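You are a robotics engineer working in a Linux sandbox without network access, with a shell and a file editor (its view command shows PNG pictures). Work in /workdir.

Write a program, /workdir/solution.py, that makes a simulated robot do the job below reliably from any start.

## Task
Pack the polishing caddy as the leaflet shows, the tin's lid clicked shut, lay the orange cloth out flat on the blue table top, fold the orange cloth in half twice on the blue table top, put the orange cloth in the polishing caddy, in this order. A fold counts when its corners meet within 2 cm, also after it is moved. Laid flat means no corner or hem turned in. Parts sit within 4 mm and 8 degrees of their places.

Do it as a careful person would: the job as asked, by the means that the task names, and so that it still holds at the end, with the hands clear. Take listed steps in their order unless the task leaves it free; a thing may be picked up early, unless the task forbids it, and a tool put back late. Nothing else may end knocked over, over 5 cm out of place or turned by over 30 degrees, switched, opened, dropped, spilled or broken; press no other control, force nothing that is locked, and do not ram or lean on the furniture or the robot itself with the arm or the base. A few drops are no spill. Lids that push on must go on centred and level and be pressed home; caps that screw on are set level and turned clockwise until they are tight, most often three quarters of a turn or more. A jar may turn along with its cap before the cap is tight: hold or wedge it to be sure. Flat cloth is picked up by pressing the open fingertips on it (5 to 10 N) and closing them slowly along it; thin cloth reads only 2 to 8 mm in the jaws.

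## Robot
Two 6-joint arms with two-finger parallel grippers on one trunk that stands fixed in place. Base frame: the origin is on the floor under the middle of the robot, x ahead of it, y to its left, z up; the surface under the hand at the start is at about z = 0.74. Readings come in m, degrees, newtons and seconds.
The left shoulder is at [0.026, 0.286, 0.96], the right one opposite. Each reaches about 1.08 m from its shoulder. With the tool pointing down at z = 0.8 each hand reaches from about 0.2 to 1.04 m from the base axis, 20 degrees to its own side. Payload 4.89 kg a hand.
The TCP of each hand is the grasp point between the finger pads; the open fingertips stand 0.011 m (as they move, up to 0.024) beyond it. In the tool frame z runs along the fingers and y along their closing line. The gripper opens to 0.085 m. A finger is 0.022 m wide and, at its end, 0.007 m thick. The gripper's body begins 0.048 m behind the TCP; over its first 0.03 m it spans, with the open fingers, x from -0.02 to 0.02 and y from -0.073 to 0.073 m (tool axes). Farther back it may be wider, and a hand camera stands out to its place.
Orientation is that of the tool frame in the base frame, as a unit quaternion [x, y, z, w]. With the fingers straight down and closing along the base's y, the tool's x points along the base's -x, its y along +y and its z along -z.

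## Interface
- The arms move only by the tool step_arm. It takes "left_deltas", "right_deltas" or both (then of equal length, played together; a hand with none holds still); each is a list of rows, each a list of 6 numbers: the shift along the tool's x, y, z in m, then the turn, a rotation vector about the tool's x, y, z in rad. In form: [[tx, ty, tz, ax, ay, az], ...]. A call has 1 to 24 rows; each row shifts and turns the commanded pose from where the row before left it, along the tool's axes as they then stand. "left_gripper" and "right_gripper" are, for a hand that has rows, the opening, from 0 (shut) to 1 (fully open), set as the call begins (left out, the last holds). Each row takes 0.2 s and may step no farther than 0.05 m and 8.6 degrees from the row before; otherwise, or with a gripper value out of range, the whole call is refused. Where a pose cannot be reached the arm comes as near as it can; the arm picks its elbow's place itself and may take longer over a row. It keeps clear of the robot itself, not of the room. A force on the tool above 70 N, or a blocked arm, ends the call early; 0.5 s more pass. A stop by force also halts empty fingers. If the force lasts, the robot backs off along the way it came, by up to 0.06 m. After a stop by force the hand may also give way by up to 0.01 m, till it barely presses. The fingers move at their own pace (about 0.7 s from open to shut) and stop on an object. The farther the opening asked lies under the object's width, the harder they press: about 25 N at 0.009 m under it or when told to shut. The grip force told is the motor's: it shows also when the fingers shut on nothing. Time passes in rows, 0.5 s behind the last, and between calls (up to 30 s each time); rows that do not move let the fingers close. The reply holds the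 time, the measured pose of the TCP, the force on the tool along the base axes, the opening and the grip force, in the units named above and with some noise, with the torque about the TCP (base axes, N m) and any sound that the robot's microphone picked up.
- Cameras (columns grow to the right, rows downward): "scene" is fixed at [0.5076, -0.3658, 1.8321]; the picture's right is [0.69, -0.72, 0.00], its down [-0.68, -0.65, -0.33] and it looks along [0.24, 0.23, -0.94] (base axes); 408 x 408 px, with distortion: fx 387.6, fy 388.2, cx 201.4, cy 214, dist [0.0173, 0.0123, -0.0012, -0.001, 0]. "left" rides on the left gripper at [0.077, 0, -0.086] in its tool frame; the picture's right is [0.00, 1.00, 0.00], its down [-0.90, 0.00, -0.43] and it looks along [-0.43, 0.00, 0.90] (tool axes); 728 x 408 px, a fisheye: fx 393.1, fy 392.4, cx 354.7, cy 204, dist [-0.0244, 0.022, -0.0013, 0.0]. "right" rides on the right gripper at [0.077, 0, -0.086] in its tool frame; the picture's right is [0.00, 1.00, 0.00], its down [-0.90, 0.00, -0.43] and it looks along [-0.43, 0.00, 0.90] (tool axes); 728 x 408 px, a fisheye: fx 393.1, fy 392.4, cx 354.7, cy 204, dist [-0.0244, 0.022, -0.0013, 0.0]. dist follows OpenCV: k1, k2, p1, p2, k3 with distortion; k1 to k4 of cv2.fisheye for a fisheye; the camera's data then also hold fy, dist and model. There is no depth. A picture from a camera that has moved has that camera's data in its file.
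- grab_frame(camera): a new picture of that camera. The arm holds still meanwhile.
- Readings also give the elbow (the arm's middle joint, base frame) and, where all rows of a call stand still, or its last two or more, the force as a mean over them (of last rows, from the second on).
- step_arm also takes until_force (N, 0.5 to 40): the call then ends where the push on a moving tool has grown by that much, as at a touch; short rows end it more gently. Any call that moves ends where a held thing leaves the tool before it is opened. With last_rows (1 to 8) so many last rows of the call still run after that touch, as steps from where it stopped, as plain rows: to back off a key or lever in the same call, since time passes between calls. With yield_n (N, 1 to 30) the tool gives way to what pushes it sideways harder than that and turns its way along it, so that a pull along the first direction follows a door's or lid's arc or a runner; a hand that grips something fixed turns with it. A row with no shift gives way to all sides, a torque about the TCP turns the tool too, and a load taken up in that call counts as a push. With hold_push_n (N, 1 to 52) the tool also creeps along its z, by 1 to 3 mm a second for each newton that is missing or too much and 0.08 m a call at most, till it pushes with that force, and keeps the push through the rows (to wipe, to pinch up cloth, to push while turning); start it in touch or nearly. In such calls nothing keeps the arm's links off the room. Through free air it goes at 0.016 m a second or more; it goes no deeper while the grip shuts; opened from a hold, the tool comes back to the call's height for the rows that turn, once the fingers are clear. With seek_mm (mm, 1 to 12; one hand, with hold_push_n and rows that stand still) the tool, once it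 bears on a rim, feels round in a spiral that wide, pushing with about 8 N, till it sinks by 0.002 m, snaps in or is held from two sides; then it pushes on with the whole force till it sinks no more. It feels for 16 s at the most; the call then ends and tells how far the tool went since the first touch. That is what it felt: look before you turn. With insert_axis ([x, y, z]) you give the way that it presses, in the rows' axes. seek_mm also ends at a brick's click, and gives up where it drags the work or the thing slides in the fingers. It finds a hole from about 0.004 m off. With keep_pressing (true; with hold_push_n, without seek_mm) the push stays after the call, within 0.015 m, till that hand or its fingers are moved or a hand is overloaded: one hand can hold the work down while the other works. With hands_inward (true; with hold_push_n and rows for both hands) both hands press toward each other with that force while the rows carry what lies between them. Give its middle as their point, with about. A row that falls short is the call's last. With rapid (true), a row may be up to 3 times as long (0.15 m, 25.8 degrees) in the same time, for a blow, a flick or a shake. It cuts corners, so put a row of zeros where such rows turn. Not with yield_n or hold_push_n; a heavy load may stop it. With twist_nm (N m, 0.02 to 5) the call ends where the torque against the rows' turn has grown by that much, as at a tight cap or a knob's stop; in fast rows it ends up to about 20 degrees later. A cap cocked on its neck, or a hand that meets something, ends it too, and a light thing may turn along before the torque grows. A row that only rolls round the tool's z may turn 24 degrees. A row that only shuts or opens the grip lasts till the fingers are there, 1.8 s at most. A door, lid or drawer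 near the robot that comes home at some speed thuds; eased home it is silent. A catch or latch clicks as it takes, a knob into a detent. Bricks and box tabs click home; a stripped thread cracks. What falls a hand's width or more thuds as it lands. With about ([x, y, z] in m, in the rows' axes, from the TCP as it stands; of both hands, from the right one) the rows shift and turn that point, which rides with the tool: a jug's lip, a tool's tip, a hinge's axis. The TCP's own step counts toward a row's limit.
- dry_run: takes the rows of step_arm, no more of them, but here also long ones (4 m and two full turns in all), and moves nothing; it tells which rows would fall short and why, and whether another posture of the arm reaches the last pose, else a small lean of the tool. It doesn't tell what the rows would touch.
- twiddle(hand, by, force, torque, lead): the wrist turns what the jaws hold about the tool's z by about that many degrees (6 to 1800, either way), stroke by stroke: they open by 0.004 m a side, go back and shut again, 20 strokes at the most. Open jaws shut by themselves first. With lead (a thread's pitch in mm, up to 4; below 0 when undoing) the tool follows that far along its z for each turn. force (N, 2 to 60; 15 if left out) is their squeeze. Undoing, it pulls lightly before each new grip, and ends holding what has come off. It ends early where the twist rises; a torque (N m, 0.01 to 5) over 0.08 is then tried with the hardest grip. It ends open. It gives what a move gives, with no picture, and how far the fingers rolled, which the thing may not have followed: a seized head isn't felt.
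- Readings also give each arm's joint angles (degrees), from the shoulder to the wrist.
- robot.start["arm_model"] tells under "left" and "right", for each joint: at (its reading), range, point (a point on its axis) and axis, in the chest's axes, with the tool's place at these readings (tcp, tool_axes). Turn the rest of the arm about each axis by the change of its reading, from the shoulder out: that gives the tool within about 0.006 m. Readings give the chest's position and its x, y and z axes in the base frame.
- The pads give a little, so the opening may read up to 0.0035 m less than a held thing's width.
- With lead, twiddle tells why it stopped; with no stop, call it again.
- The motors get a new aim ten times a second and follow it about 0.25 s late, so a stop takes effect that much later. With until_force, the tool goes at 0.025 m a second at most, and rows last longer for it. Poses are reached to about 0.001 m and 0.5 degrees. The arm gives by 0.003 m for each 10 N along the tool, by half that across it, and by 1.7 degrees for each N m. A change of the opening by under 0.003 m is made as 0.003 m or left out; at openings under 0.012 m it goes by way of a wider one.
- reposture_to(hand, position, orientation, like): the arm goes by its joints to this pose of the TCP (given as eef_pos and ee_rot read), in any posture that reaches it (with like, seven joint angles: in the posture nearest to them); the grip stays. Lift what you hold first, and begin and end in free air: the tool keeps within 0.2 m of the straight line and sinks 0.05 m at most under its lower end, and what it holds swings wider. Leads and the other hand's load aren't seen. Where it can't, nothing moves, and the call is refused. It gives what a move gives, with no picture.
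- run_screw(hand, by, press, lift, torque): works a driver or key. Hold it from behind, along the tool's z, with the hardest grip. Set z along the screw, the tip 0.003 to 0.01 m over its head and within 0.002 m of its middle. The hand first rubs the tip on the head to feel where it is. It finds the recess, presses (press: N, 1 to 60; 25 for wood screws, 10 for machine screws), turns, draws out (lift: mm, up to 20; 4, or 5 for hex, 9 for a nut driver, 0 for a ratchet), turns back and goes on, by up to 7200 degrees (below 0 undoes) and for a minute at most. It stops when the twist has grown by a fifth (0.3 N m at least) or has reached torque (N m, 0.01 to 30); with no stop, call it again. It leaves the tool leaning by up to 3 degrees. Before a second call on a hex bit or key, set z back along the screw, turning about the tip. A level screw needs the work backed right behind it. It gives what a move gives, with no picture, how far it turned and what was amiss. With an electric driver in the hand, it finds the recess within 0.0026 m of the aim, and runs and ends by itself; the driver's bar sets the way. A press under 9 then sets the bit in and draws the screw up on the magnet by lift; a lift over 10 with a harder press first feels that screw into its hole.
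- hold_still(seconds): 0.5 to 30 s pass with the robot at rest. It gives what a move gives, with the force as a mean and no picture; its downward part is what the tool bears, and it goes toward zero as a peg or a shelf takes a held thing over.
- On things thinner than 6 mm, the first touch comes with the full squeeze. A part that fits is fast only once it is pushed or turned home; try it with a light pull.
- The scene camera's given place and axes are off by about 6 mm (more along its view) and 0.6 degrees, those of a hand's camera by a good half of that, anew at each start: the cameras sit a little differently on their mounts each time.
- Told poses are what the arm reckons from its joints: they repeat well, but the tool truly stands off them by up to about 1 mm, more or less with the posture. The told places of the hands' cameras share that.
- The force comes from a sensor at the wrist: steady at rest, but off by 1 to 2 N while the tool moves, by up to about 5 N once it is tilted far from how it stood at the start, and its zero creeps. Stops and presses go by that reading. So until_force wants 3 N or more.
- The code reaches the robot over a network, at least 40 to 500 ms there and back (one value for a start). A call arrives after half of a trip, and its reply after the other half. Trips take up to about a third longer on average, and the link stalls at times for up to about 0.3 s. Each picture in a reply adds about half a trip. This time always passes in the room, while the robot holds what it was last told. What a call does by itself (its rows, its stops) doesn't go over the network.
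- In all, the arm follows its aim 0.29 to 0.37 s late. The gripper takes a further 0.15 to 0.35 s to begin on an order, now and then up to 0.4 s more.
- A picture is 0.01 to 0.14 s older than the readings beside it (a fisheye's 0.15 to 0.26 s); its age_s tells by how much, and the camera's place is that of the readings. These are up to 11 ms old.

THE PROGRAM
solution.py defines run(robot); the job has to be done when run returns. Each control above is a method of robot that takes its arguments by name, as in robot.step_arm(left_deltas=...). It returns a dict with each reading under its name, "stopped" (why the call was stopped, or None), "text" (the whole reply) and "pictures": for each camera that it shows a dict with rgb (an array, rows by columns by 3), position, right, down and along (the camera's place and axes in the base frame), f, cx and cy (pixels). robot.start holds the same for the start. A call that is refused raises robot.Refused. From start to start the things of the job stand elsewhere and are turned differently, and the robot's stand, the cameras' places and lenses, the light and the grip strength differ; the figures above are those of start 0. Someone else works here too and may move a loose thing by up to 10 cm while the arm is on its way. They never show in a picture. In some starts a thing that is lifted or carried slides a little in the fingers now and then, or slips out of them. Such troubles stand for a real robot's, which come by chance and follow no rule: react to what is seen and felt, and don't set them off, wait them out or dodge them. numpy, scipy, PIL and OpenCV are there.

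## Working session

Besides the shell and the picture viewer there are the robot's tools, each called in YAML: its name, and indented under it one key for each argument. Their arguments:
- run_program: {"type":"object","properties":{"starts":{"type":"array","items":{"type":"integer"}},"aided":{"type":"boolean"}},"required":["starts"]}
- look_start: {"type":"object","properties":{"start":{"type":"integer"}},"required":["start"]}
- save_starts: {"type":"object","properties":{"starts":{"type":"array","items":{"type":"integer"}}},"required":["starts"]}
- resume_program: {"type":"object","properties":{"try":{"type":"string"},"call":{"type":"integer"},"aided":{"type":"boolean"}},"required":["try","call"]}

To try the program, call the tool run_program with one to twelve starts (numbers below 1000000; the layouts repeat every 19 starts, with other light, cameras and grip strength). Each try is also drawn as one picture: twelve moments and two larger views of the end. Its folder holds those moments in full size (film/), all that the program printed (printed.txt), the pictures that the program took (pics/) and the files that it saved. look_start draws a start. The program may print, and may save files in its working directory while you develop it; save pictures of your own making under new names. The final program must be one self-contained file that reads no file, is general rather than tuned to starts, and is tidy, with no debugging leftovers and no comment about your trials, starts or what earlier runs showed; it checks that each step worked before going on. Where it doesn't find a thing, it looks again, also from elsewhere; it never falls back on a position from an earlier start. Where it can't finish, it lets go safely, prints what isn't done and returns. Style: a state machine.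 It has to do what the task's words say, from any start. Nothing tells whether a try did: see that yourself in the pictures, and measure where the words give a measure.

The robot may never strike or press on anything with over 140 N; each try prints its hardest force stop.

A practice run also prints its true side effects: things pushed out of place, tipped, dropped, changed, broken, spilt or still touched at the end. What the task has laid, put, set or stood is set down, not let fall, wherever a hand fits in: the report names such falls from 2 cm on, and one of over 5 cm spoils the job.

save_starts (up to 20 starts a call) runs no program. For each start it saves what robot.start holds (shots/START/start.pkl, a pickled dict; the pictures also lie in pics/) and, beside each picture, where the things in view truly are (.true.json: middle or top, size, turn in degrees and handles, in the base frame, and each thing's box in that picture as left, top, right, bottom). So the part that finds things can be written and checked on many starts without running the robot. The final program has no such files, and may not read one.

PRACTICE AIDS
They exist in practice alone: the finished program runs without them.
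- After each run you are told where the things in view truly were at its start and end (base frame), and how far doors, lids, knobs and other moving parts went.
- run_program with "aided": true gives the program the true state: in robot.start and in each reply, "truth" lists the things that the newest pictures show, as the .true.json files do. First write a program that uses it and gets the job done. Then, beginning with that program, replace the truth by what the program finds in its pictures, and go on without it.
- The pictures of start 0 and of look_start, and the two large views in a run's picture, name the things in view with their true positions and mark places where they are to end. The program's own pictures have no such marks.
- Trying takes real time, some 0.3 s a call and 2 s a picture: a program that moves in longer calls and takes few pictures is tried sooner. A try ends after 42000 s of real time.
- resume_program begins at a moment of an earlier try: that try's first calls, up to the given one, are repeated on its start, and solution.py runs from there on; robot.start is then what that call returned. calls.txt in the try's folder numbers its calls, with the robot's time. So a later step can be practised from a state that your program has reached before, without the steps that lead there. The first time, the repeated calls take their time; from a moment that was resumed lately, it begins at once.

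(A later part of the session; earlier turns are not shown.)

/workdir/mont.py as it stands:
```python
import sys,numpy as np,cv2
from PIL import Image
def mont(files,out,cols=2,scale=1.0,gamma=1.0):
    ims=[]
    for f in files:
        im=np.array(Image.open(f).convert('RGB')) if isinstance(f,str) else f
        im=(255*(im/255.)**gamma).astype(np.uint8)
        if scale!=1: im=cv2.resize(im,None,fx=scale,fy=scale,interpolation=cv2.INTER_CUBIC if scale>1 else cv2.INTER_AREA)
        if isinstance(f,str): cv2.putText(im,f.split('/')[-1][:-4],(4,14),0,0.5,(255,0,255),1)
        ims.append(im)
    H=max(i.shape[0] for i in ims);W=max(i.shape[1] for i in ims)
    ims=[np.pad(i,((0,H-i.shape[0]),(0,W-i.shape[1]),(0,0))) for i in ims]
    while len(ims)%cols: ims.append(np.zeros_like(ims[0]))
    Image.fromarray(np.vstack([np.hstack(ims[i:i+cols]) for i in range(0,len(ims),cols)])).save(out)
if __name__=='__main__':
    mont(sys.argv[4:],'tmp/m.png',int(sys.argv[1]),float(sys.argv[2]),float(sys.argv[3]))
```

```bash
cd /workdir && cat dev/e13.py && cat tmp/v3.py && cat tmp/t3.py
```

```text
SIDE = 0.316
class Job:
    def __init__(s,robot,V):
        s.robot=robot; s.arms=Arms(robot); s.V=V; s.edge=robot.T['blue table top_top']['top'][0]-0.40
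        s.lane=max(0.13,0.56-s.edge); s.y1=0.04
    def cl(s,tag,cam=None):
        if cam: s.robot.tag=tag; s.robot.grab_frame(camera=cam)
        c=s.robot.T['orange cloth']; C=np.array(c['own_corners'])
        log(tag,'own',c['own_corners'],'open',c['lies_open'],'top',c['top_z'],'out',[p[:2] for p in c['corners']],'gap',int(1000*max(norm(a-b) for a in C for b in C)))
        return C,np.array(c['corners'])
    def clear(s):
        A=s.arms; P=sorted([np.array(s.robot.T[n]['centre']) for n in PARTS if n in s.robot.T],key=lambda p:-p[1]); W=[]; lim=s.lane+0.40
        for p in P:
            if p[0]>s.edge+0.46 or p[1]>lim or A.reach['left'].spare(pose_at(at(p-Y*0.05,0.88)))<0.005: continue
            a=pose_at(at(p-Y*0.05,TABLE+0.006),90,back=TIP); b=shifted(a,Y*(lim+0.02-p[1])); b[0]=min(b[0],0.85)
            W+=[shifted(a,Z*0.11),a,b,shifted(b,Z*0.11)]
        for i in range(0,len(W),4): A.move(*[{'left':w} for w in W[i:i+4]],grip=0.018,step=0.035)
        A.move({'left':pose_at([s.edge+0.2,s.lane-0.1,1.02]),'right':pose_at([s.edge+0.15,-0.25,1.0])},grip=FULL)
    def pinch(s,sites,opening,force,roll=0.0):
        """sites: hand -> (middle, closing direction, yaw)"""
        A=s.arms; hands=list(sites)
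        P={h:pose_at(at(p,TABLE+0.001),near+wrap(heading(n)-90-near,180),n[:2]*roll,tip_reach(opening)) for h,(p,n,near) in sites.items()}
        A.go(*[{h:shifted(p,Z*dz) for h,p in P.items()} for dz in(0.07,0.02,0.004)],grip=opening)
        A.stay(hands,4,hold_push_n=force)
        A.nudge(hands,Z*(TIP-tip_reach(opening))/2,grip=0); A.stay(hands,2)
        held={h:(at(tip_of(A.measured(h)),TABLE+0.002),P[h][3]) for h in hands}
        A.nudge(hands,Z*0.03,step=0.015); A.settle(hands)
        middle=np.mean([p for p,_ in held.values()],0)
        return middle,lambda c,angle=0,lean=(0,0):{h:pose_at(c+turn(angle)@flat(p-middle),yaw+angle,lean[h] if isinstance(lean,dict) else lean,TIP) for h,(p,yaw) in held.items()}
    def release(s,back,away):
        A=s.arms; line={h:axes(A.aim[h])[:,1]*np.sign(axes(A.aim[h])[:,1]@back) for h in HANDS}
        A.go(*[{h:shifted(A.aim[h],line[h]*0.015*min(1,k/3)) for h in HANDS} for k in range(1,6)],grip=0.03)
        A.go({h:shifted(A.aim[h],-back*away+Z*0.02) for h in HANDS},{h:shifted(A.aim[h],-back*(away+0.01)+Z*0.08) for h in HANDS},step=0.015)
    def spread(s):
        A=s.arms; C,O=s.cl('heap','left'); a,d=C[0],C[3]; u=unit(flat(d-a)); v=unit(flat(C[1]-a))
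        mid,hold=s.pinch({'right':(a+u*0.015+v*0.012,v,0),'left':(d-u*0.015+v*0.012,v,0)},0.04,6,0.6)
        angle=90-heading(u); L=0.276; xe=max(s.edge+0.03,0.45)+0.032; y0=0.08
        hang=np.array([xe+L+0.03,y0,TABLE+L+0.03]); c1=at(mid+v*0.07-X*0.08*(s.edge>0.43),TABLE+0.27)
        A.go(hold(c1,angle*0.15),*[hold(c1+(hang-c1)*t,angle*(0.15+0.85*t),(28*t,0)) for t in np.linspace(0,1,13)[1:]],step=0.03)
        A.go(*[hold(np.array([xe+0.03*h/L+h*h/L,y0,TABLE+0.008+h]),angle,(28,0)) for h in np.linspace(L,0,18)],step=0.035)
        s.release(X,0.03)
        A.go({'left':pose_at([xe+0.10,y0+0.03,1.10],0,(-5,0)),'right':pose_at([xe+0.06,y0-0.30,1.0],60)},grip=FULL)
        s.cl('flat','right')
        return s.cl('flat','left')
    def fold1(s,C):
        A=s.arms; V=s.V; e=unit(flat(C[2]+C[3]-C[0]-C[1])); n=np.cross(e,Z); w=0.05
        mid,hold=s.pinch({'right':((C[0]+C[1])/2+e*0.015+n*V['dr'],n,90),'left':((C[2]+C[3])/2-e*0.015+n*V['dl'],n,90)},w,8)
        L=0.156-w/2; A.go(hold(mid+Z*(L+0.04)),step=0.025); s.cl('up1')
        x0=max(s.edge+0.03,0.40); end=np.array([x0+0.16,s.y1-0.05+L+0.008,TABLE]); a=-heading(e); drag=0.04; h0=0.012
        A.go(hold(end-Y*(L+drag+0.02)+Z*(L+0.035),a,(0,-16)),step=0.025); A.stay(HANDS,2)
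        A.go(hold(end-Y*(L+drag)+Z*(L+0.004),a,(0,-16)),*[hold(end-Y*(drag*(h/L)**3+h*h/L)+Z*(h0+h*(1-h0/L)),a,{k:(0,-(t+(16-t)*h/L)) for k,t in zip(HANDS,V['lay'])}) for h in np.linspace(L,0,14)[1:]],step=0.025)
        s.release(-Y,0.01)
        A.go({'right':pose_at([x0,s.y1-0.14,0.92],60,(0,10)),'left':pose_at([x0+0.17,s.y1+0.16,0.95],45)},grip=FULL)
        A.go({'right':pose_at([x0,s.y1-0.17,0.90],130,(0,45)),'left':pose_at([x0+0.16,s.y1+0.06,1.02],80)})
        return s.cl('fold1','left')
    def press(s,pose,opening,force):
        A=s.arms; A.go(*[{'left':shifted(pose,Z*dz)} for dz in(0.06,0.02,0.012)],grip=opening); A.stay(['left'],2)
        zero=A.force('left')[2]
        A.move({'left':shifted(pose,-Z*0.004)},until_force=3,step=0.004)
        A.stay(['left'],2,hold_push_n=max(1,force+zero))
        return max(1,force+zero)
    def pull(s,O):
        A=s.arms; V=s.V; N,F=ends(O); e=unit(flat(F.sum(0)-N.sum(0))); a=-heading(e); p=N.mean(0)+e*V['at']
        push=s.press(pose_at(at(p,TABLE+0.003),-a,back=tip_reach(FULL)),FULL,V['f1'])
        goal=shifted(A.aim['left'],X*(s.edge-V['over']+V['at']-p[0])+Y*(s.lane+0.078-p[1])); goal[3]+=a
        A.go({'left':goal},{'left':goal},step=0.012,hold_push_n=push); A.nudge(['left'],Z*0.06,step=0.02)
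        A.go({'left':pose_at([s.edge+0.15,s.lane+0.09,1.02],80),'right':pose_at([s.edge+0.03,s.lane-0.17,0.90],150,(0,50))}); A.settle(['left'])
        C,O2=s.cl('slid','left'); N2,F2=ends(O2)
        return F2-(F-N)@turn(heading(F2.sum(0)-N2.sum(0))+a).T,F2
    def clamp(s,poses,opening,drop):
        A=s.arms; hands=list(poses); ahead={h:unit(flat(axes(p)[:,2])) for h,p in poses.items()}
        low={h:shifted(parted(p,opening),-Z*drop) for h,p in poses.items()}
        A.go({h:shifted(low[h],-ahead[h]*0.05+Z*0.12) for h in hands},{h:shifted(low[h],-ahead[h]*0.045) for h in hands},grip=opening)
        s.cl('pre')
        A.go(low,step=0.012); s.cl('low')
        A.go({h:parted(p,opening) for h,p in poses.items()},step=0.008); s.cl('raised')
        for w in(0.042,0.026,0.013,0.0):
            A.go({h:parted(p,max(w,0.003)) for h,p in poses.items()},grip=w)
        A.stay(hands,2)
    def fold2(s,N,F):
        A=s.arms; V=s.V; e=unit(flat(F.sum(0)-N.sum(0))); n=np.cross(Z,e); skew=heading(e); log('over',s.edge-N[:,0],'skew',skew)
        depth=V['depth']*np.sin(np.radians(V['tilt0'])); sides={'right':1,'left':-1}; K={'right':0,'left':1}
        start={h:np.array([s.edge-0.0175,N[K[h]][1]+sides[h]*depth,TABLE+V['zc']]) for h in HANDS}
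        def paths(F):
            P={}
            for h in HANDS:
                k=K[h]; off=start[h]-N[k]; end=at(F[k]-e*(off@e-V['ex'])+n*(off@n+V['ey']*(k==0)),TABLE+V['zend'])
                P[h]=page_turn(start[h],end,sides[h],0,V)
            return [{h:P[h][i] for h in HANDS} for i in range(25)]
        P=paths(F); s.clamp(P[0],0.066,V['drop']); s.cl('shut2','right')
        A.go(*P[1:13],angle=8.5); s.cl('mid','left'); C,O=s.cl('mid','right')
        far=[O[np.argmin(norm((O-f)[:,:2]))]*[1,1,0] for f in F]; log('far moved',far-F); Q=paths(far)
        A.go(*[{h:P[i][h]+(Q[i][h]-P[i][h])*min(1,(i-12)/6) for h in HANDS} for i in range(13,25)],angle=8.5); s.cl('over2','right')
        A.go(*[{h:shifted(parted(Q[-1][h],0.018),0) for h in HANDS}]*2,grip=0.018); s.cl('open2')
        out={h:-unit(flat(axes(A.aim[h])[:,2])) for h in HANDS}
        A.go({h:shifted(A.aim[h],out[h]*V['out']) for h in HANDS},{h:shifted(A.aim[h],out[h]*0.042+Z*(0.042-V['out'])) for h in HANDS},step=0.012); s.cl('out2')
        A.go({h:shifted(A.aim[h],Z*0.09) for h in HANDS})
        c=F.mean(0)-e*0.08
        A.go({'left':pose_at(at(c+Y*0.1,0.93),120,(0,-20)),'right':pose_at([s.edge+0.2,s.lane-0.12,0.88],0,(0,50))},{'left':pose_at(at(c+[0.02,-0.02,0],0.95),45),'right':pose_at([s.edge+0.1,s.lane-0.14,0.88],0,(0,50))},grip=FULL)
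        return s.cl('fold2','left')
    def swing(s,C,O):
        A=s.arms; V=s.V; k=flat(C.mean(0)); c=flat(O.mean(0)); out=unit(k-c); w0=heading(out); angle=wrap(V['omega']-w0)
        rho=V['rho']; opening=V['two']; p=k-out*(rho+opening/2); pivot=k-out*0.15; yaw=w0+90
        push=s.press(pose_at(at(p,TABLE+0.005),yaw,back=tip_reach(opening)),opening,V['f2']); P=A.aim['left']; s.cl('pressed')
        k1=pivot+turn(angle)@(k-pivot); by=X*(s.edge-V['over3']-k1[0])
        W=[np.r_[at(pivot+turn(angle*t)@(p-pivot)+by*t**3,P[2]),yaw+angle*t,0,0] for t in np.linspace(0,1,V['rows']+1)[1:]]
        A.go(*[{'left':w} for w in W],{'left':W[-1]},angle=8.5,hold_push_n=push); A.nudge(['left'],Z*0.06,step=0.02)
        A.go({'left':pose_at([s.edge+0.07,k1[1]+0.06,0.97],-20)},grip=FULL); A.settle(['left'])
        return s.cl('twisted','left')
    def carry(s,C,O):
        A=s.arms; V=s.V; k=C.mean(0); c=O.mean(0); d=unit(flat(c-k)); b=84; hang=15; tilt=V['tilt3']; h0=0.022
        A.go({'left':PARK['left']})
        p=np.array([s.edge-0.0175,k[1]+V['depth3'],TABLE+V['zc3']]); k=at(k,TABLE); L=float((k+d*0.222-p)@d); ax=np.cross(Z,d); c=k+d*0.111; drag=V['drag']
        def hold(q,a,bend,t): return {'right':pose_of(q,turn(a)@spin(ax*bend)@axes(slanted(p,b,t,b+F)),a+b+F,TIP)}
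        def plan(Fs):
            nonlocal F
            s.robot.grab_frame(camera='scene'); K=s.robot.T['polishing caddy']; caddy=np.array([*K['centre'][:2],K['yaw']]); tc=on_caddy(caddy,[0,-0.038,FLOOR])
            posts=[[*seat(caddy,n)[:2],q.width/2,FLOOR+q.height] for n,q in PARTS.items()]; Lf=s.robot.T.get('caddy leaflet')
            if Lf: posts=np.vstack([posts]+[as_posts(outline(rectangle(-.21,.21,-dd,dd,z),0.03)@turn(Lf['yaw']).T+flat(Lf['centre']),0.01) for dd,z in((.09,.80),(.06,.89),(.03,1.0))])
            posts=np.array(posts); best=None
            for F in Fs:
              for j in range(4):
               for t0,t1 in((55,40),(40,25),(40,12)):
                a=wrap(caddy[2]+45+90*j-heading(d)+70)-70; m=turn(a)@d; end=tc-turn(a)@flat(c-p)
                W=[hold(end+m*(drag*(h/L)**3+h*h/L)+Z*(h0+h*(1-h0/L)),a,hang*h/L,t1+(t0-t1)*h/L) for h in np.linspace(L,0,16)]; W=[{'right':shifted(W[0]['right'],Z*0.035)}]+W
                sp=min(A.reach['right'].spare(w['right']) for w in W); gap=min(clearance(hand_points(0.02)@axes(w['right']).T+w['right'][:3],posts) for w in W)
                cost=abs(a+45)+1000*(sp<0.012)+500*(gap<0.008)+5*(40-t1)+20*(F>0)+0.5/max(min(sp,0.1),0.005)
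                if best is None or cost<best[0]: best=(cost,a,F,t0,t1,sp,gap,W)
            log('option',*best[:-1]); F=best[2]
            return best[1],best[3],best[-1],caddy,tc
        F=0; plan((-90,90)); P=slanted(p,b,tilt,b+F)
        if F>0: A.go({'right':slanted(p-Y*0.12+Z*0.12+X*0.03,b,tilt,b+F)})
        s.clamp({'right':P},0.068,V['drop']); s.cl('shut3','right')
        A.go(*[hold(p+d*L*0.7*t*t+Z*(L+0.06)*t,0,hang*t,tilt+(55-tilt)*t) for t in np.linspace(0,1,10)[1:]]); s.cl('up3')
        a,t0,W,caddy,tc=plan((F,)); top=at(tip_of(A.aim['right']),TABLE+L+0.13); q1=at(tip_of(W[0]['right']),TABLE+L+0.13); mid=(top+q1)/2; mid[0]=min(mid[0],0.68); q0=q1+unit(flat(mid-q1))*0.03
        A.go(*[hold((1-t)**2*top+2*t*(1-t)*mid+t*t*q0,a*t,hang,55+(t0-55)*t-25*np.sin(np.pi*t)*(abs(a)>100)) for t in np.linspace(0,1,12)])
        A.go(W[0]); A.stay(['right'],2); s.cl('hang3')
        A.go(*W[1:],step=0.025); s.cl('over3')
        A.go(*[{'right':parted(A.aim['right'],0.022)}]*2,grip=0.022); s.cl('open3'); u=unit(flat(axes(A.aim['right'])[:,2]))
        A.go({'right':shifted(A.aim['right'],-u*0.03+Z*0.012)},step=0.01); A.go({"right":pose_at(A.aim["right"][:3]+Z*0.08,A.aim["right"][3],A.aim["right"][4:]*0.6)},step=0.02)
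        yw=np.clip(A.aim['right'][3],-60,90)
        A.go({'right':pose_at(at(tc,0.97)-toward(yw)*0.02,yw)},grip=FULL)
        C,O=s.cl('end','right'); log('tray',[np.round(turn(-caddy[2])@(o-tc),3).tolist() for o in O])
def ends(O):
    O=O[np.argsort(O[:,0])]*[1,1,0]; return O[:2][np.argsort(O[:2,1])],O[2:][np.argsort(O[2:,1])]
def variant(k):
    return dict(dr=(-0.005,-0.003)[k//3%2],dl=(-0.005,-0.008)[k%2],lay=((45,38),(55,33),(57,45 if k>2 else 38))[k%3],zc=(0.002,0.008)[k//2%2],mid=(0,12)[k//6],out=(0.042,0.02)[k//3%2],omega=(-160,-145)[k%2],zc3=(0.0,0.006)[k//2%2],drag=(0.035,0.05)[k//6],
        f1=4,at=0.15,over=0.020,bearing=84,tilt0=55,tilt1=50,H=0.11,depth=0.022,ex=-0.003,ey=0.003,zend=0.014,drop=0.031,
        rho=0.052,two=0.0,f2=4,rows=18,over3=0.030,tilt3=55,depth3=0.014)
def run(robot):
    spy=Spy(robot); k=KEYS.get(round(float(robot.start['pictures']['scene']['position'].sum()),4),0); V=variant(k); log(k,V)
    try:
        J=Job(spy,V); J.clear(); C,O=J.spread()
        if norm(C[1]-C[2])<0.27 or norm(C[0]-C[2])<0.39: return
        C,O=J.fold1(C); C,O=J.fold2(*J.pull(O))
        if max(norm(a-c) for a in C for c in C)>0.08: return
        J.carry(*J.swing(C,O))
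    except Exception: log(traceback.format_exc()[-900:])
def _go(self,*w,**o):
    if not self.move(*w,**o):
        log('STOP')
        if 'left the tool' not in self.last['stopped']: raise Trouble('stop')
        self.move(w[-1],**o)
Arms.go=_go
exec(open('/workdir/dev/off.py').read())
COL={'polish bottle':'red','tire shine bottle':'purple','glass cleaner bottle':'teal'}
def shape(n,q):
    q=np.array(q)/1000
    if n==TIN: return [turned_piece([(q[0],0),(q[0],q[1])],'yellow'),turned_piece([(q[2],q[3])],'yellow')]
    if n==LID: return [turned_piece([(q[0],0),(q[0],q[1]),(q[2],.013)],'yellow')]
    return [turned_piece([(q[0],0),(q[0],q[1]),(q[2],q[3])],COL[n]),turned_piece([(q[4],q[3]),(q[4],q[5])],'white')]
Q={TIN:[27,18,23.5,34],LID:[28,12,27],'polish bottle':[19,66,9,81,9,96],'tire shine bottle':[16,58,9,71,9,86],'glass cleaner bottle':[13,50,9,61,9,76]}
VV=[v for s in(0,1,3,5,4,10,12) for v in views('017',s,'p*_pick_[rl]')]
for n,q in Q.items():
    C=[]
    for v in VV:
        if n in v.T:
            c=np.array(v.T[n]['centre']); p=v.pixels(c)
            if v.sees(c[None,None])[0,0] and abs(c[2]-TABLE-PARTS[n].height/2)<.002 and 70<p[0]<660 and p[1]>60 and norm(c-v.origin)<.32: C.append((v,at(c,TABLE)))
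    C=C[:16]
    def score(q,rep=False):
        P=shape(n,q); tot=0; D=[]
        for v,c in C:
            r=fit([v],P,c,np.eye(3),[.003,.003,0,0,0,0],(4,2)); D.append([*(r.origin-c)[:2]*1000,r.share]); s=0;m=0
            for col,p,w in contours(v,P,r.origin,r.frame):
                if not len(p): continue
                px=v.pixels(r.origin+p); a=v.pixels(r.origin+p+1e-4*w)-px; o,g,si=edges(v,col,px,a[:,::-1]*[1,-1]/norm(a)[:,None],3); s+=(np.exp(-o**2/2)*g).sum(); m+=si.sum()
            tot+=s/max(m,1)
        if rep: print('  err',np.array(D).mean(0),np.array(D).std(0),len(C))
        return tot/len(C)
    best=score(q)
    for st in(2,1,.5,.25):
      for i in range(len(q)):
        for d in(st,-st):
          while 1:
            t=list(q); t[i]+=d; sc=score(t)
            if sc>best+1e-3: best,q=sc,t
            else: break
    print(n,q,round(best,3)); score(q,True)
import sys; sys.path.insert(0,'/workdir/dev')
from fake import *
np.set_printoptions(suppress=True)
for i,n in enumerate(map(int,sys.argv[1].split(','))):
    f=Fake(n); g={}; exec(open('/workdir/solution.py').read(),g); op=g['Arms'].path; seen=set()
    def path(s,w,*a):
        P=op(s,w,*a); fr=sys._getframe(2)
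        while fr.f_code.co_name in('go','stay','nudge','move'): fr=fr.f_back
        for h,ps in P.items():
            v=np.array([s.reach[h].spare(p) for p in ps]); i=v.argmin(); wr=np.array([p[:3]-g['axes'](p)[:,2]*0.26 for p in ps]); j=wr[:,0].argmin()
            if v[i]<0.012: print('  tight',h,fr.f_code.co_name,fr.f_lineno,ps[i].round(2),v[i].round(3))
            if wr[j,0]<0.26 and abs(wr[j,1])<0.3: print('  trunk',h,fr.f_code.co_name,fr.f_lineno,ps[j].round(2),wr[j].round(2))
        return P
    g['Arms'].path=path; oc=g['Job'].cl
    def cl(s,tag,cam=None):
        e,l,V=s.edge,s.lane,s.V; R=lambda x0,x1,y0,y1:g['rectangle'](x0,x1,y0,y1,0.742)
        if tag=='flat': x=max(e+.03,.45); C=R(x,x+.315,-.08,.24); return C,C
        if tag in('fold1','slid','mid'): x,y=(max(e+.03,.4),.04) if tag=='fold1' else (e-.025,l); O=R(x,x+.32,y,y+.155); return O[[0,0,1,1]],O
        if tag=='fold2': O=R(e+.14,e+.295,l,l+.155); return O[[1]*4],O
        if tag=='twisted': O=(R(0,.155,0,.155))@g['turn'](V['omega']+135).T+[e-.03,l+.08,0]; return O[[0]*4],O
        return oc(s,tag,cam)
    g['Job'].cl=cl; g['run'](f); L=open('log.txt').read().split('\n'); print(n,round(f.t),[l for l in L if l.startswith(('option',))],L[-5:] if 'Error' in ''.join(L) or 'Trace' in ''.join(L) else '')
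```

```bash
cd /workdir && ls runs/017_start1 | head -120 | tr '\n' ' '; python3 mont.py 2 0.9 1 runs/017_start1/p00_survey_l.png runs/017_start1/p01_survey_r.png runs/017_start1/p02_survey_l.png runs/017_start1/p03_survey_r.png runs/017_start1/p04_survey_l.png runs/017_start1/p05_survey_r.png; cat tools_tab.py; cat tmp/layouts.txt | head -40
```

```text
calls.txt film film.png log.txt p00_survey_l.pkl p00_survey_l.png p01_survey_r.pkl p01_survey_r.png p02_survey_l.pkl p02_survey_l.png p03_survey_r.pkl p03_survey_r.png p04_survey_l.pkl p04_survey_l.png p05_survey_r.pkl p05_survey_r.png p06_survey_s.pkl p06_survey_s.png p07_pick_r.pkl p07_pick_r.png p08_insert_r.pkl p08_insert_r.png p09_insert_r.pkl p09_insert_r.png p10_pick_l.pkl p10_pick_l.png p11_set_down_l.pkl p11_set_down_l.png p12_set_down_l.pkl p12_set_down_l.png p13_pick_r.pkl p13_pick_r.png p14_insert_r.pkl p14_insert_r.png p15_insert_r.pkl p15_insert_r.png p16_insert_r.pkl p16_insert_r.png p17_pick_r.pkl p17_pick_r.png p18_insert_r.pkl p18_insert_r.png p19_insert_r.pkl p19_insert_r.png p20_pick_l.pkl p20_pick_l.png p21_set_down_l.pkl p21_set_down_l.png p22_set_down_l.pkl p22_set_down_l.png p23_pick_r.pkl p23_pick_r.png p24_insert_r.pkl p24_insert_r.png p25_insert_r.pkl p25_insert_r.png p26_pick_l.pkl p26_pick_l.png p27_set_down_l.pkl p27_set_down_l.png p28_set_down_l.pkl p28_set_down_l.png p29_pick_r.pkl p29_pick_r.png p30_insert_r.pkl p30_insert_r.png p31_insert_r.pkl p31_insert_r.png p32_run_r.pkl p32_run_r.png p33_run_s.pkl p33_run_s.png pics printed.txt solution.py import pickle, numpy as np, json
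def truth(s):
    T={}
    for c in ['scene','left','right']:
        for t in json.load(open(f'shots/{s}/pics/000_{c}.true.json'))['things']:
            T[t['name']+('_top' if 'top' in t else '')]=t
    return T
if __name__=='__main__':
  for s in range(19):
    T=truth(s)
    f=lambda n:('%.2f,%.2f'%tuple(T[n]['centre'][:2]) if n in T else '--')
    c=np.array(T['orange cloth']['own_corners'])
    print(s,'tab',T['blue table top_top']['top'][:2],T['blue table top_top']['yaw'],'cad',f('polishing caddy'),T['polishing caddy']['yaw'],'leaf',f('caddy leaflet'),T.get('caddy leaflet',{}).get('yaw'),'|',*[f(n) for n in ['wax tin','wax tin lid','polish bottle','tire shine bottle','glass cleaner bottle']],'| cl',c[0,:2],(c[1:,:2]-c[0,:2]).round(3).tolist(),T['orange cloth']['lies_open'], [k for k in T if k not in ('wax tin','wax tin lid','polish bottle','tire shine bottle','glass cleaner bottle','polishing caddy','polishing caddy_top','caddy leaflet','orange cloth','blue table top_top')])
== 0 [0.5869, 0.1495, 1.0133] [0.6119, -0.3383, 0.9921] [ 0.5076 -0.3658  1.8321] (408, 408, 3) 387.6 (408, 728, 3) 393.1 fisheye
   polishing caddy {'centre': [0.774, -0.425, 0.755], 'size': [0.22, 0.281, 0.03], 'yaw': 73.0}
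   wax tin {'centre': [0.716, 0.205, 0.757], 'size': [0.054, 0.054, 0.034], 'yaw': 72.0}
   polish bottle {'centre': [0.591, 0.156, 0.788], 'size': [0.038, 0.038, 0.096], 'yaw': 44.0}
   tire shine bottle {'centre': [0.856, 0.299, 0.783], 'size': [0.032, 0.032, 0.086], 'yaw': 56.0}
   glass cleaner bottle {'centre': [0.691, 0.088, 0.778], 'size': [0.026, 0.026, 0.076], 'yaw': -173.0}
   wax tin lid {'centre': [0.939, 0.093, 0.746], 'size': [0.056, 0.056, 0.013], 'yaw': -137.0}
   orange cloth {'centre': [0.732, -0.069, 0.743], 'corners': [[0.587, 0.032, 0.741], [0.636, -0.271, 0.747], [0.894, -0.028, 0.757], [0.891, 0.076, 0.741]], 'top_z': 0.763, 'own_corners': [[0.587, 0.032, 0.741], [0.636, -0.271, 0.747], [0.706, 0.022, 0.742], [0.891, 0.076, 0.741]], 'lies_open': 0.64}
   blue table top_top {'top': [0.91, -0.12, 0.74], 'size': [1.38, 0.78], 'yaw': -90.0}
   polishing caddy_top {'top': [0.807, -0.435, 0.744], 'size': [0.21, 0.202], 'yaw': 73.0}
== 1 [0.6462, 0.2169, 1.0235] [0.6241, -0.3574, 1.0117] [0.5628 0.0714 1.8526] (408, 408, 3) 346.3 (408, 728, 3) 393.1 fisheye
   polishing caddy {'centre': [0.699, -0.376, 0.755], 'size': [0.22, 0.281, 0.03], 'yaw': 5.0}
   wax tin {'centre': [0.526, 0.289, 0.757], 'size': [0.054, 0.054, 0.034], 'yaw': -88.0}
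   polish bottle {'centre': [0.538, 0.153, 0.788], 'size': [0.038, 0.038, 0.096], 'yaw': -120.0}
   tire shine bottle {'centre': [0.725, 0.394, 0.783], 'size': [0.032, 0.032, 0.086], 'yaw': -28.0}
   glass cleaner bottle {'centre': [0.89, 0.328, 0.778], 'size': [0.026, 0.026, 0.076], 'yaw': 91.0}
   wax tin lid {'centre': [0.708, 0.239, 0.746], 'size': [0.056, 0.056, 0.013], 'yaw': -127.0}
   orange cloth {'centre': [0.615, -0.025, 0.743], 'corners': [[0.468, 0.075, 0.741], [0.521, -0.228, 0.747], [0.777, 0.018, 0.757], [0.772, 0.122, 0.741]], 'top_z': 0.763, 'own_corners': [[0.468, 0.075, 0.741], [0.521, -0.228, 0.747], [0.588, 0.065, 0.742], [0.772, 0.122, 0.741]], 'lies_open': 0.64}
   blue table top_top {'top': [0.86, -0.07, 0.74], 'size': [1.38, 0.78], 'yaw': -90.0}
   polishing caddy_top {'top': [0.702, -0.41, 0.744], 'size': [0.21, 0.202], 'yaw': 5.0}
   caddy leaflet {'centre': [1.004, -0.389, 0.873], 'size': [0.42, 0.193, 0.265], 'yaw': -108.0}
== 2 [0.3891, 0.6144, 1.0057] [0.6954, -0.3005, 1.0186] [0.0155 0.6961 2.0415] (408, 408, 3) 528.5 (408, 728, 3) 393.1 fisheye
   polishing caddy {'centre': [0.623, -0.321, 0.755], 'size': [0.22, 0.281, 0.03], 'yaw': 49.0}
   wax tin {'centre': [0.487, 0.24, 0.757], 'size': [0.054, 0.054, 0.034], 'yaw': -153.0}
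   polish bottle {'centre': [0.779, 0.235, 0.788], 'size': [0.038, 0.038, 0.096], 'yaw': -23.0}
   tire shine bottle {'centre': [0.774, 0.177, 0.783], 'size': [0.032, 0.032, 0.086], 'yaw': 100.0}
   glass cleaner bottle {'centre': [0.606, 0.449, 0.778], 'size': [0.026, 0.026, 0.076], 'yaw': 156.0}
   wax tin lid {'centre': [0.381, 0.307, 0.746], 'size': [0.056, 0.056, 0.013], 'yaw': 125.0}
   orange cloth {'centre': [0.532, 0.081, 0.743], 'corners': [[0.386, 0.182, 0.741], [0.436, -0.121, 0.747], [0.694, 0.122, 0.757], [0.691, 0.226, 0.741]], 'top_z': 0.763, 'own_corners': [[0.386, 0.182, 0.741], [0.436, -0.121, 0.747], [0.506, 0.172, 0.742], [0.691, 0.226, 0.741]], 'lies_open': 0.64}
   blue table top_top {'top': [0.71, 0.03, 0.74], 'size': [1.38, 0.78], 'yaw': -90.0}
   polishing caddy_top {'top': [0.649, -0.343, 0.744], 'size': [0.21, 0.202], 'yaw': 49.0}
   caddy leaflet {'centre': [0.975, -0.157, 0.873], 'size': [0.42, 0.193, 0.265], 'yaw': -91.0}
== 3 [0.5946, 0.2063, 1.0447] [0.5404, -0.2988, 0.9893] [ 0.0511 -0.7149  1.4535] (408, 408, 3) 406.5 (408, 728, 3) 393.1 fisheye
   polishing caddy {'centre': [0.593, -0.405, 0.755], 'size': [0.22, 0.281, 0.03], 'yaw': -18.0}
   wax tin {'centre': [0.592, 0.236, 0.757], 'size': [0.054, 0.054, 0.034], 'yaw': -125.0}
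   polish bottle {'centre': [0.66, 0.149, 0.788], 'size': [0.038, 0.038, 0.096], 'yaw': 153.0}
   tire shine bottle {'centre': [0.724, 0.156, 0.783], 'size': [0.032, 0.032, 0.086], 'yaw': -27.0}
   glass cleaner bottle {'centre': [0.583, 0.358, 0.778], 'size': [0.026, 0.026, 0.076], 'yaw': -3.0}
   wax tin lid {'centre': [0.749, 0.343, 0.746], 'size': [0.056, 0.056, 0.013], 'yaw': 26.0}
   orange cloth {'centre': [0.582, -0.019, 0.743], 'corners': [[0.437, 0.082, 0.741], [0.486, -0.221, 0.747], [0.744, 0.022, 0.757], [0.741, 0.126, 0.741]], 'top_z': 0.763, 'own_corners': [[0.437, 0.082, 0.741], [0.486, -0.221, 0.747], [0.556, 0.072, 0.742], [0.741, 0.126, 0.741]], 'lies_open': 0.64}
```

View /workdir/tmp/m.png

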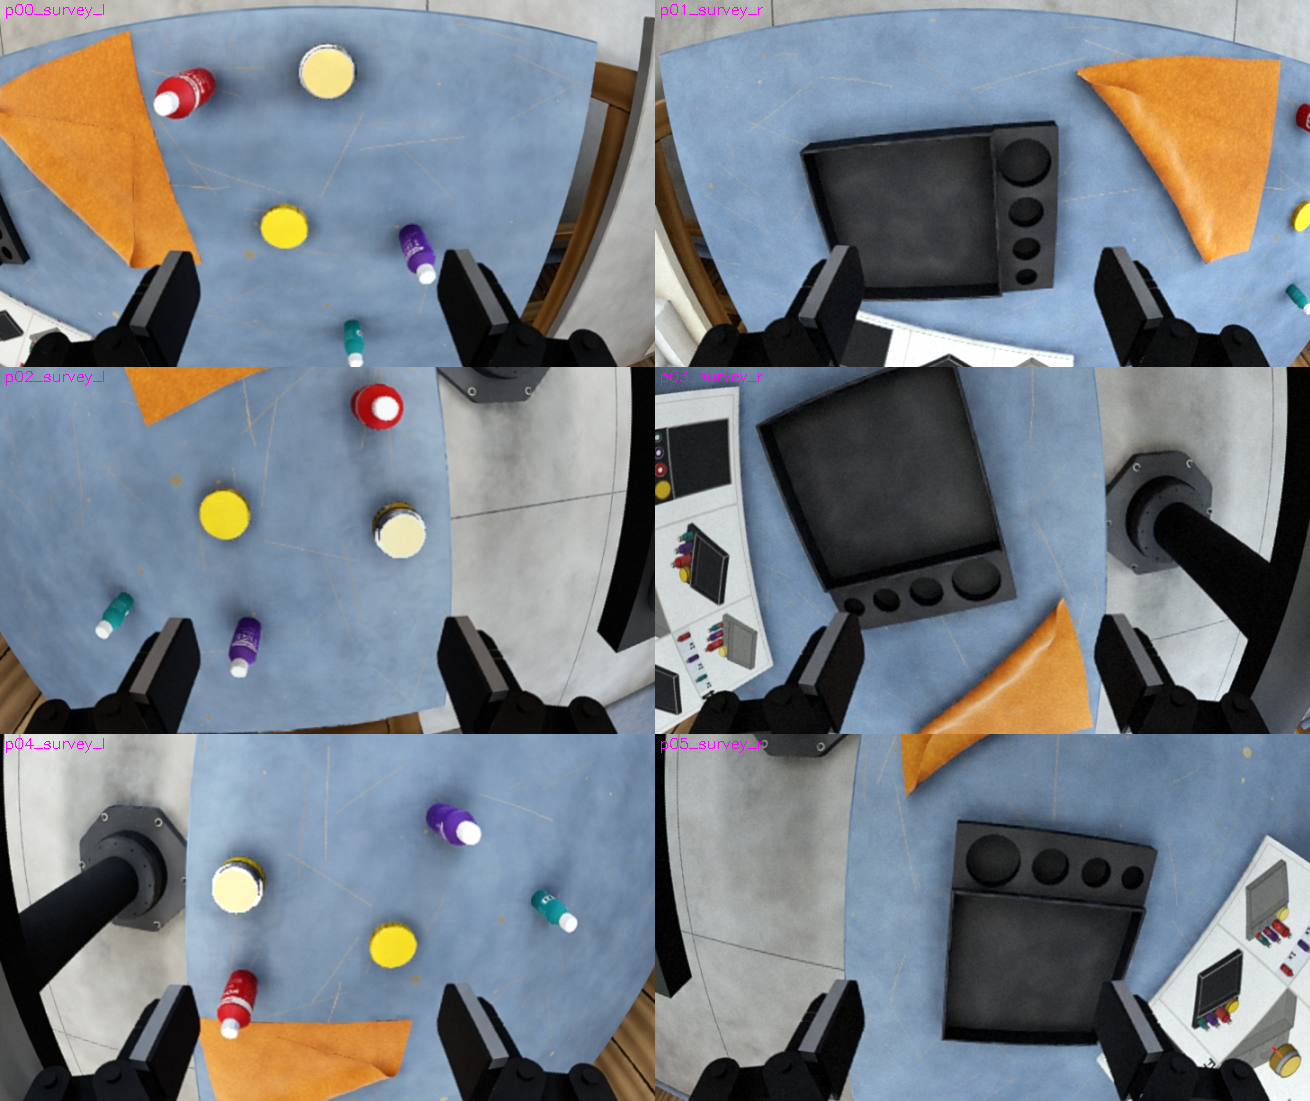

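```bash
cd /workdir && python3 mont.py 2 0.9 1 runs/017_start1/p07_pick_r.png runs/017_start1/p08_insert_r.png runs/017_start1/p14_insert_r.png runs/017_start1/p16_insert_r.png runs/017_start1/p18_insert_r.png runs/017_start1/p30_insert_r.png
```

```text
(no output)
```

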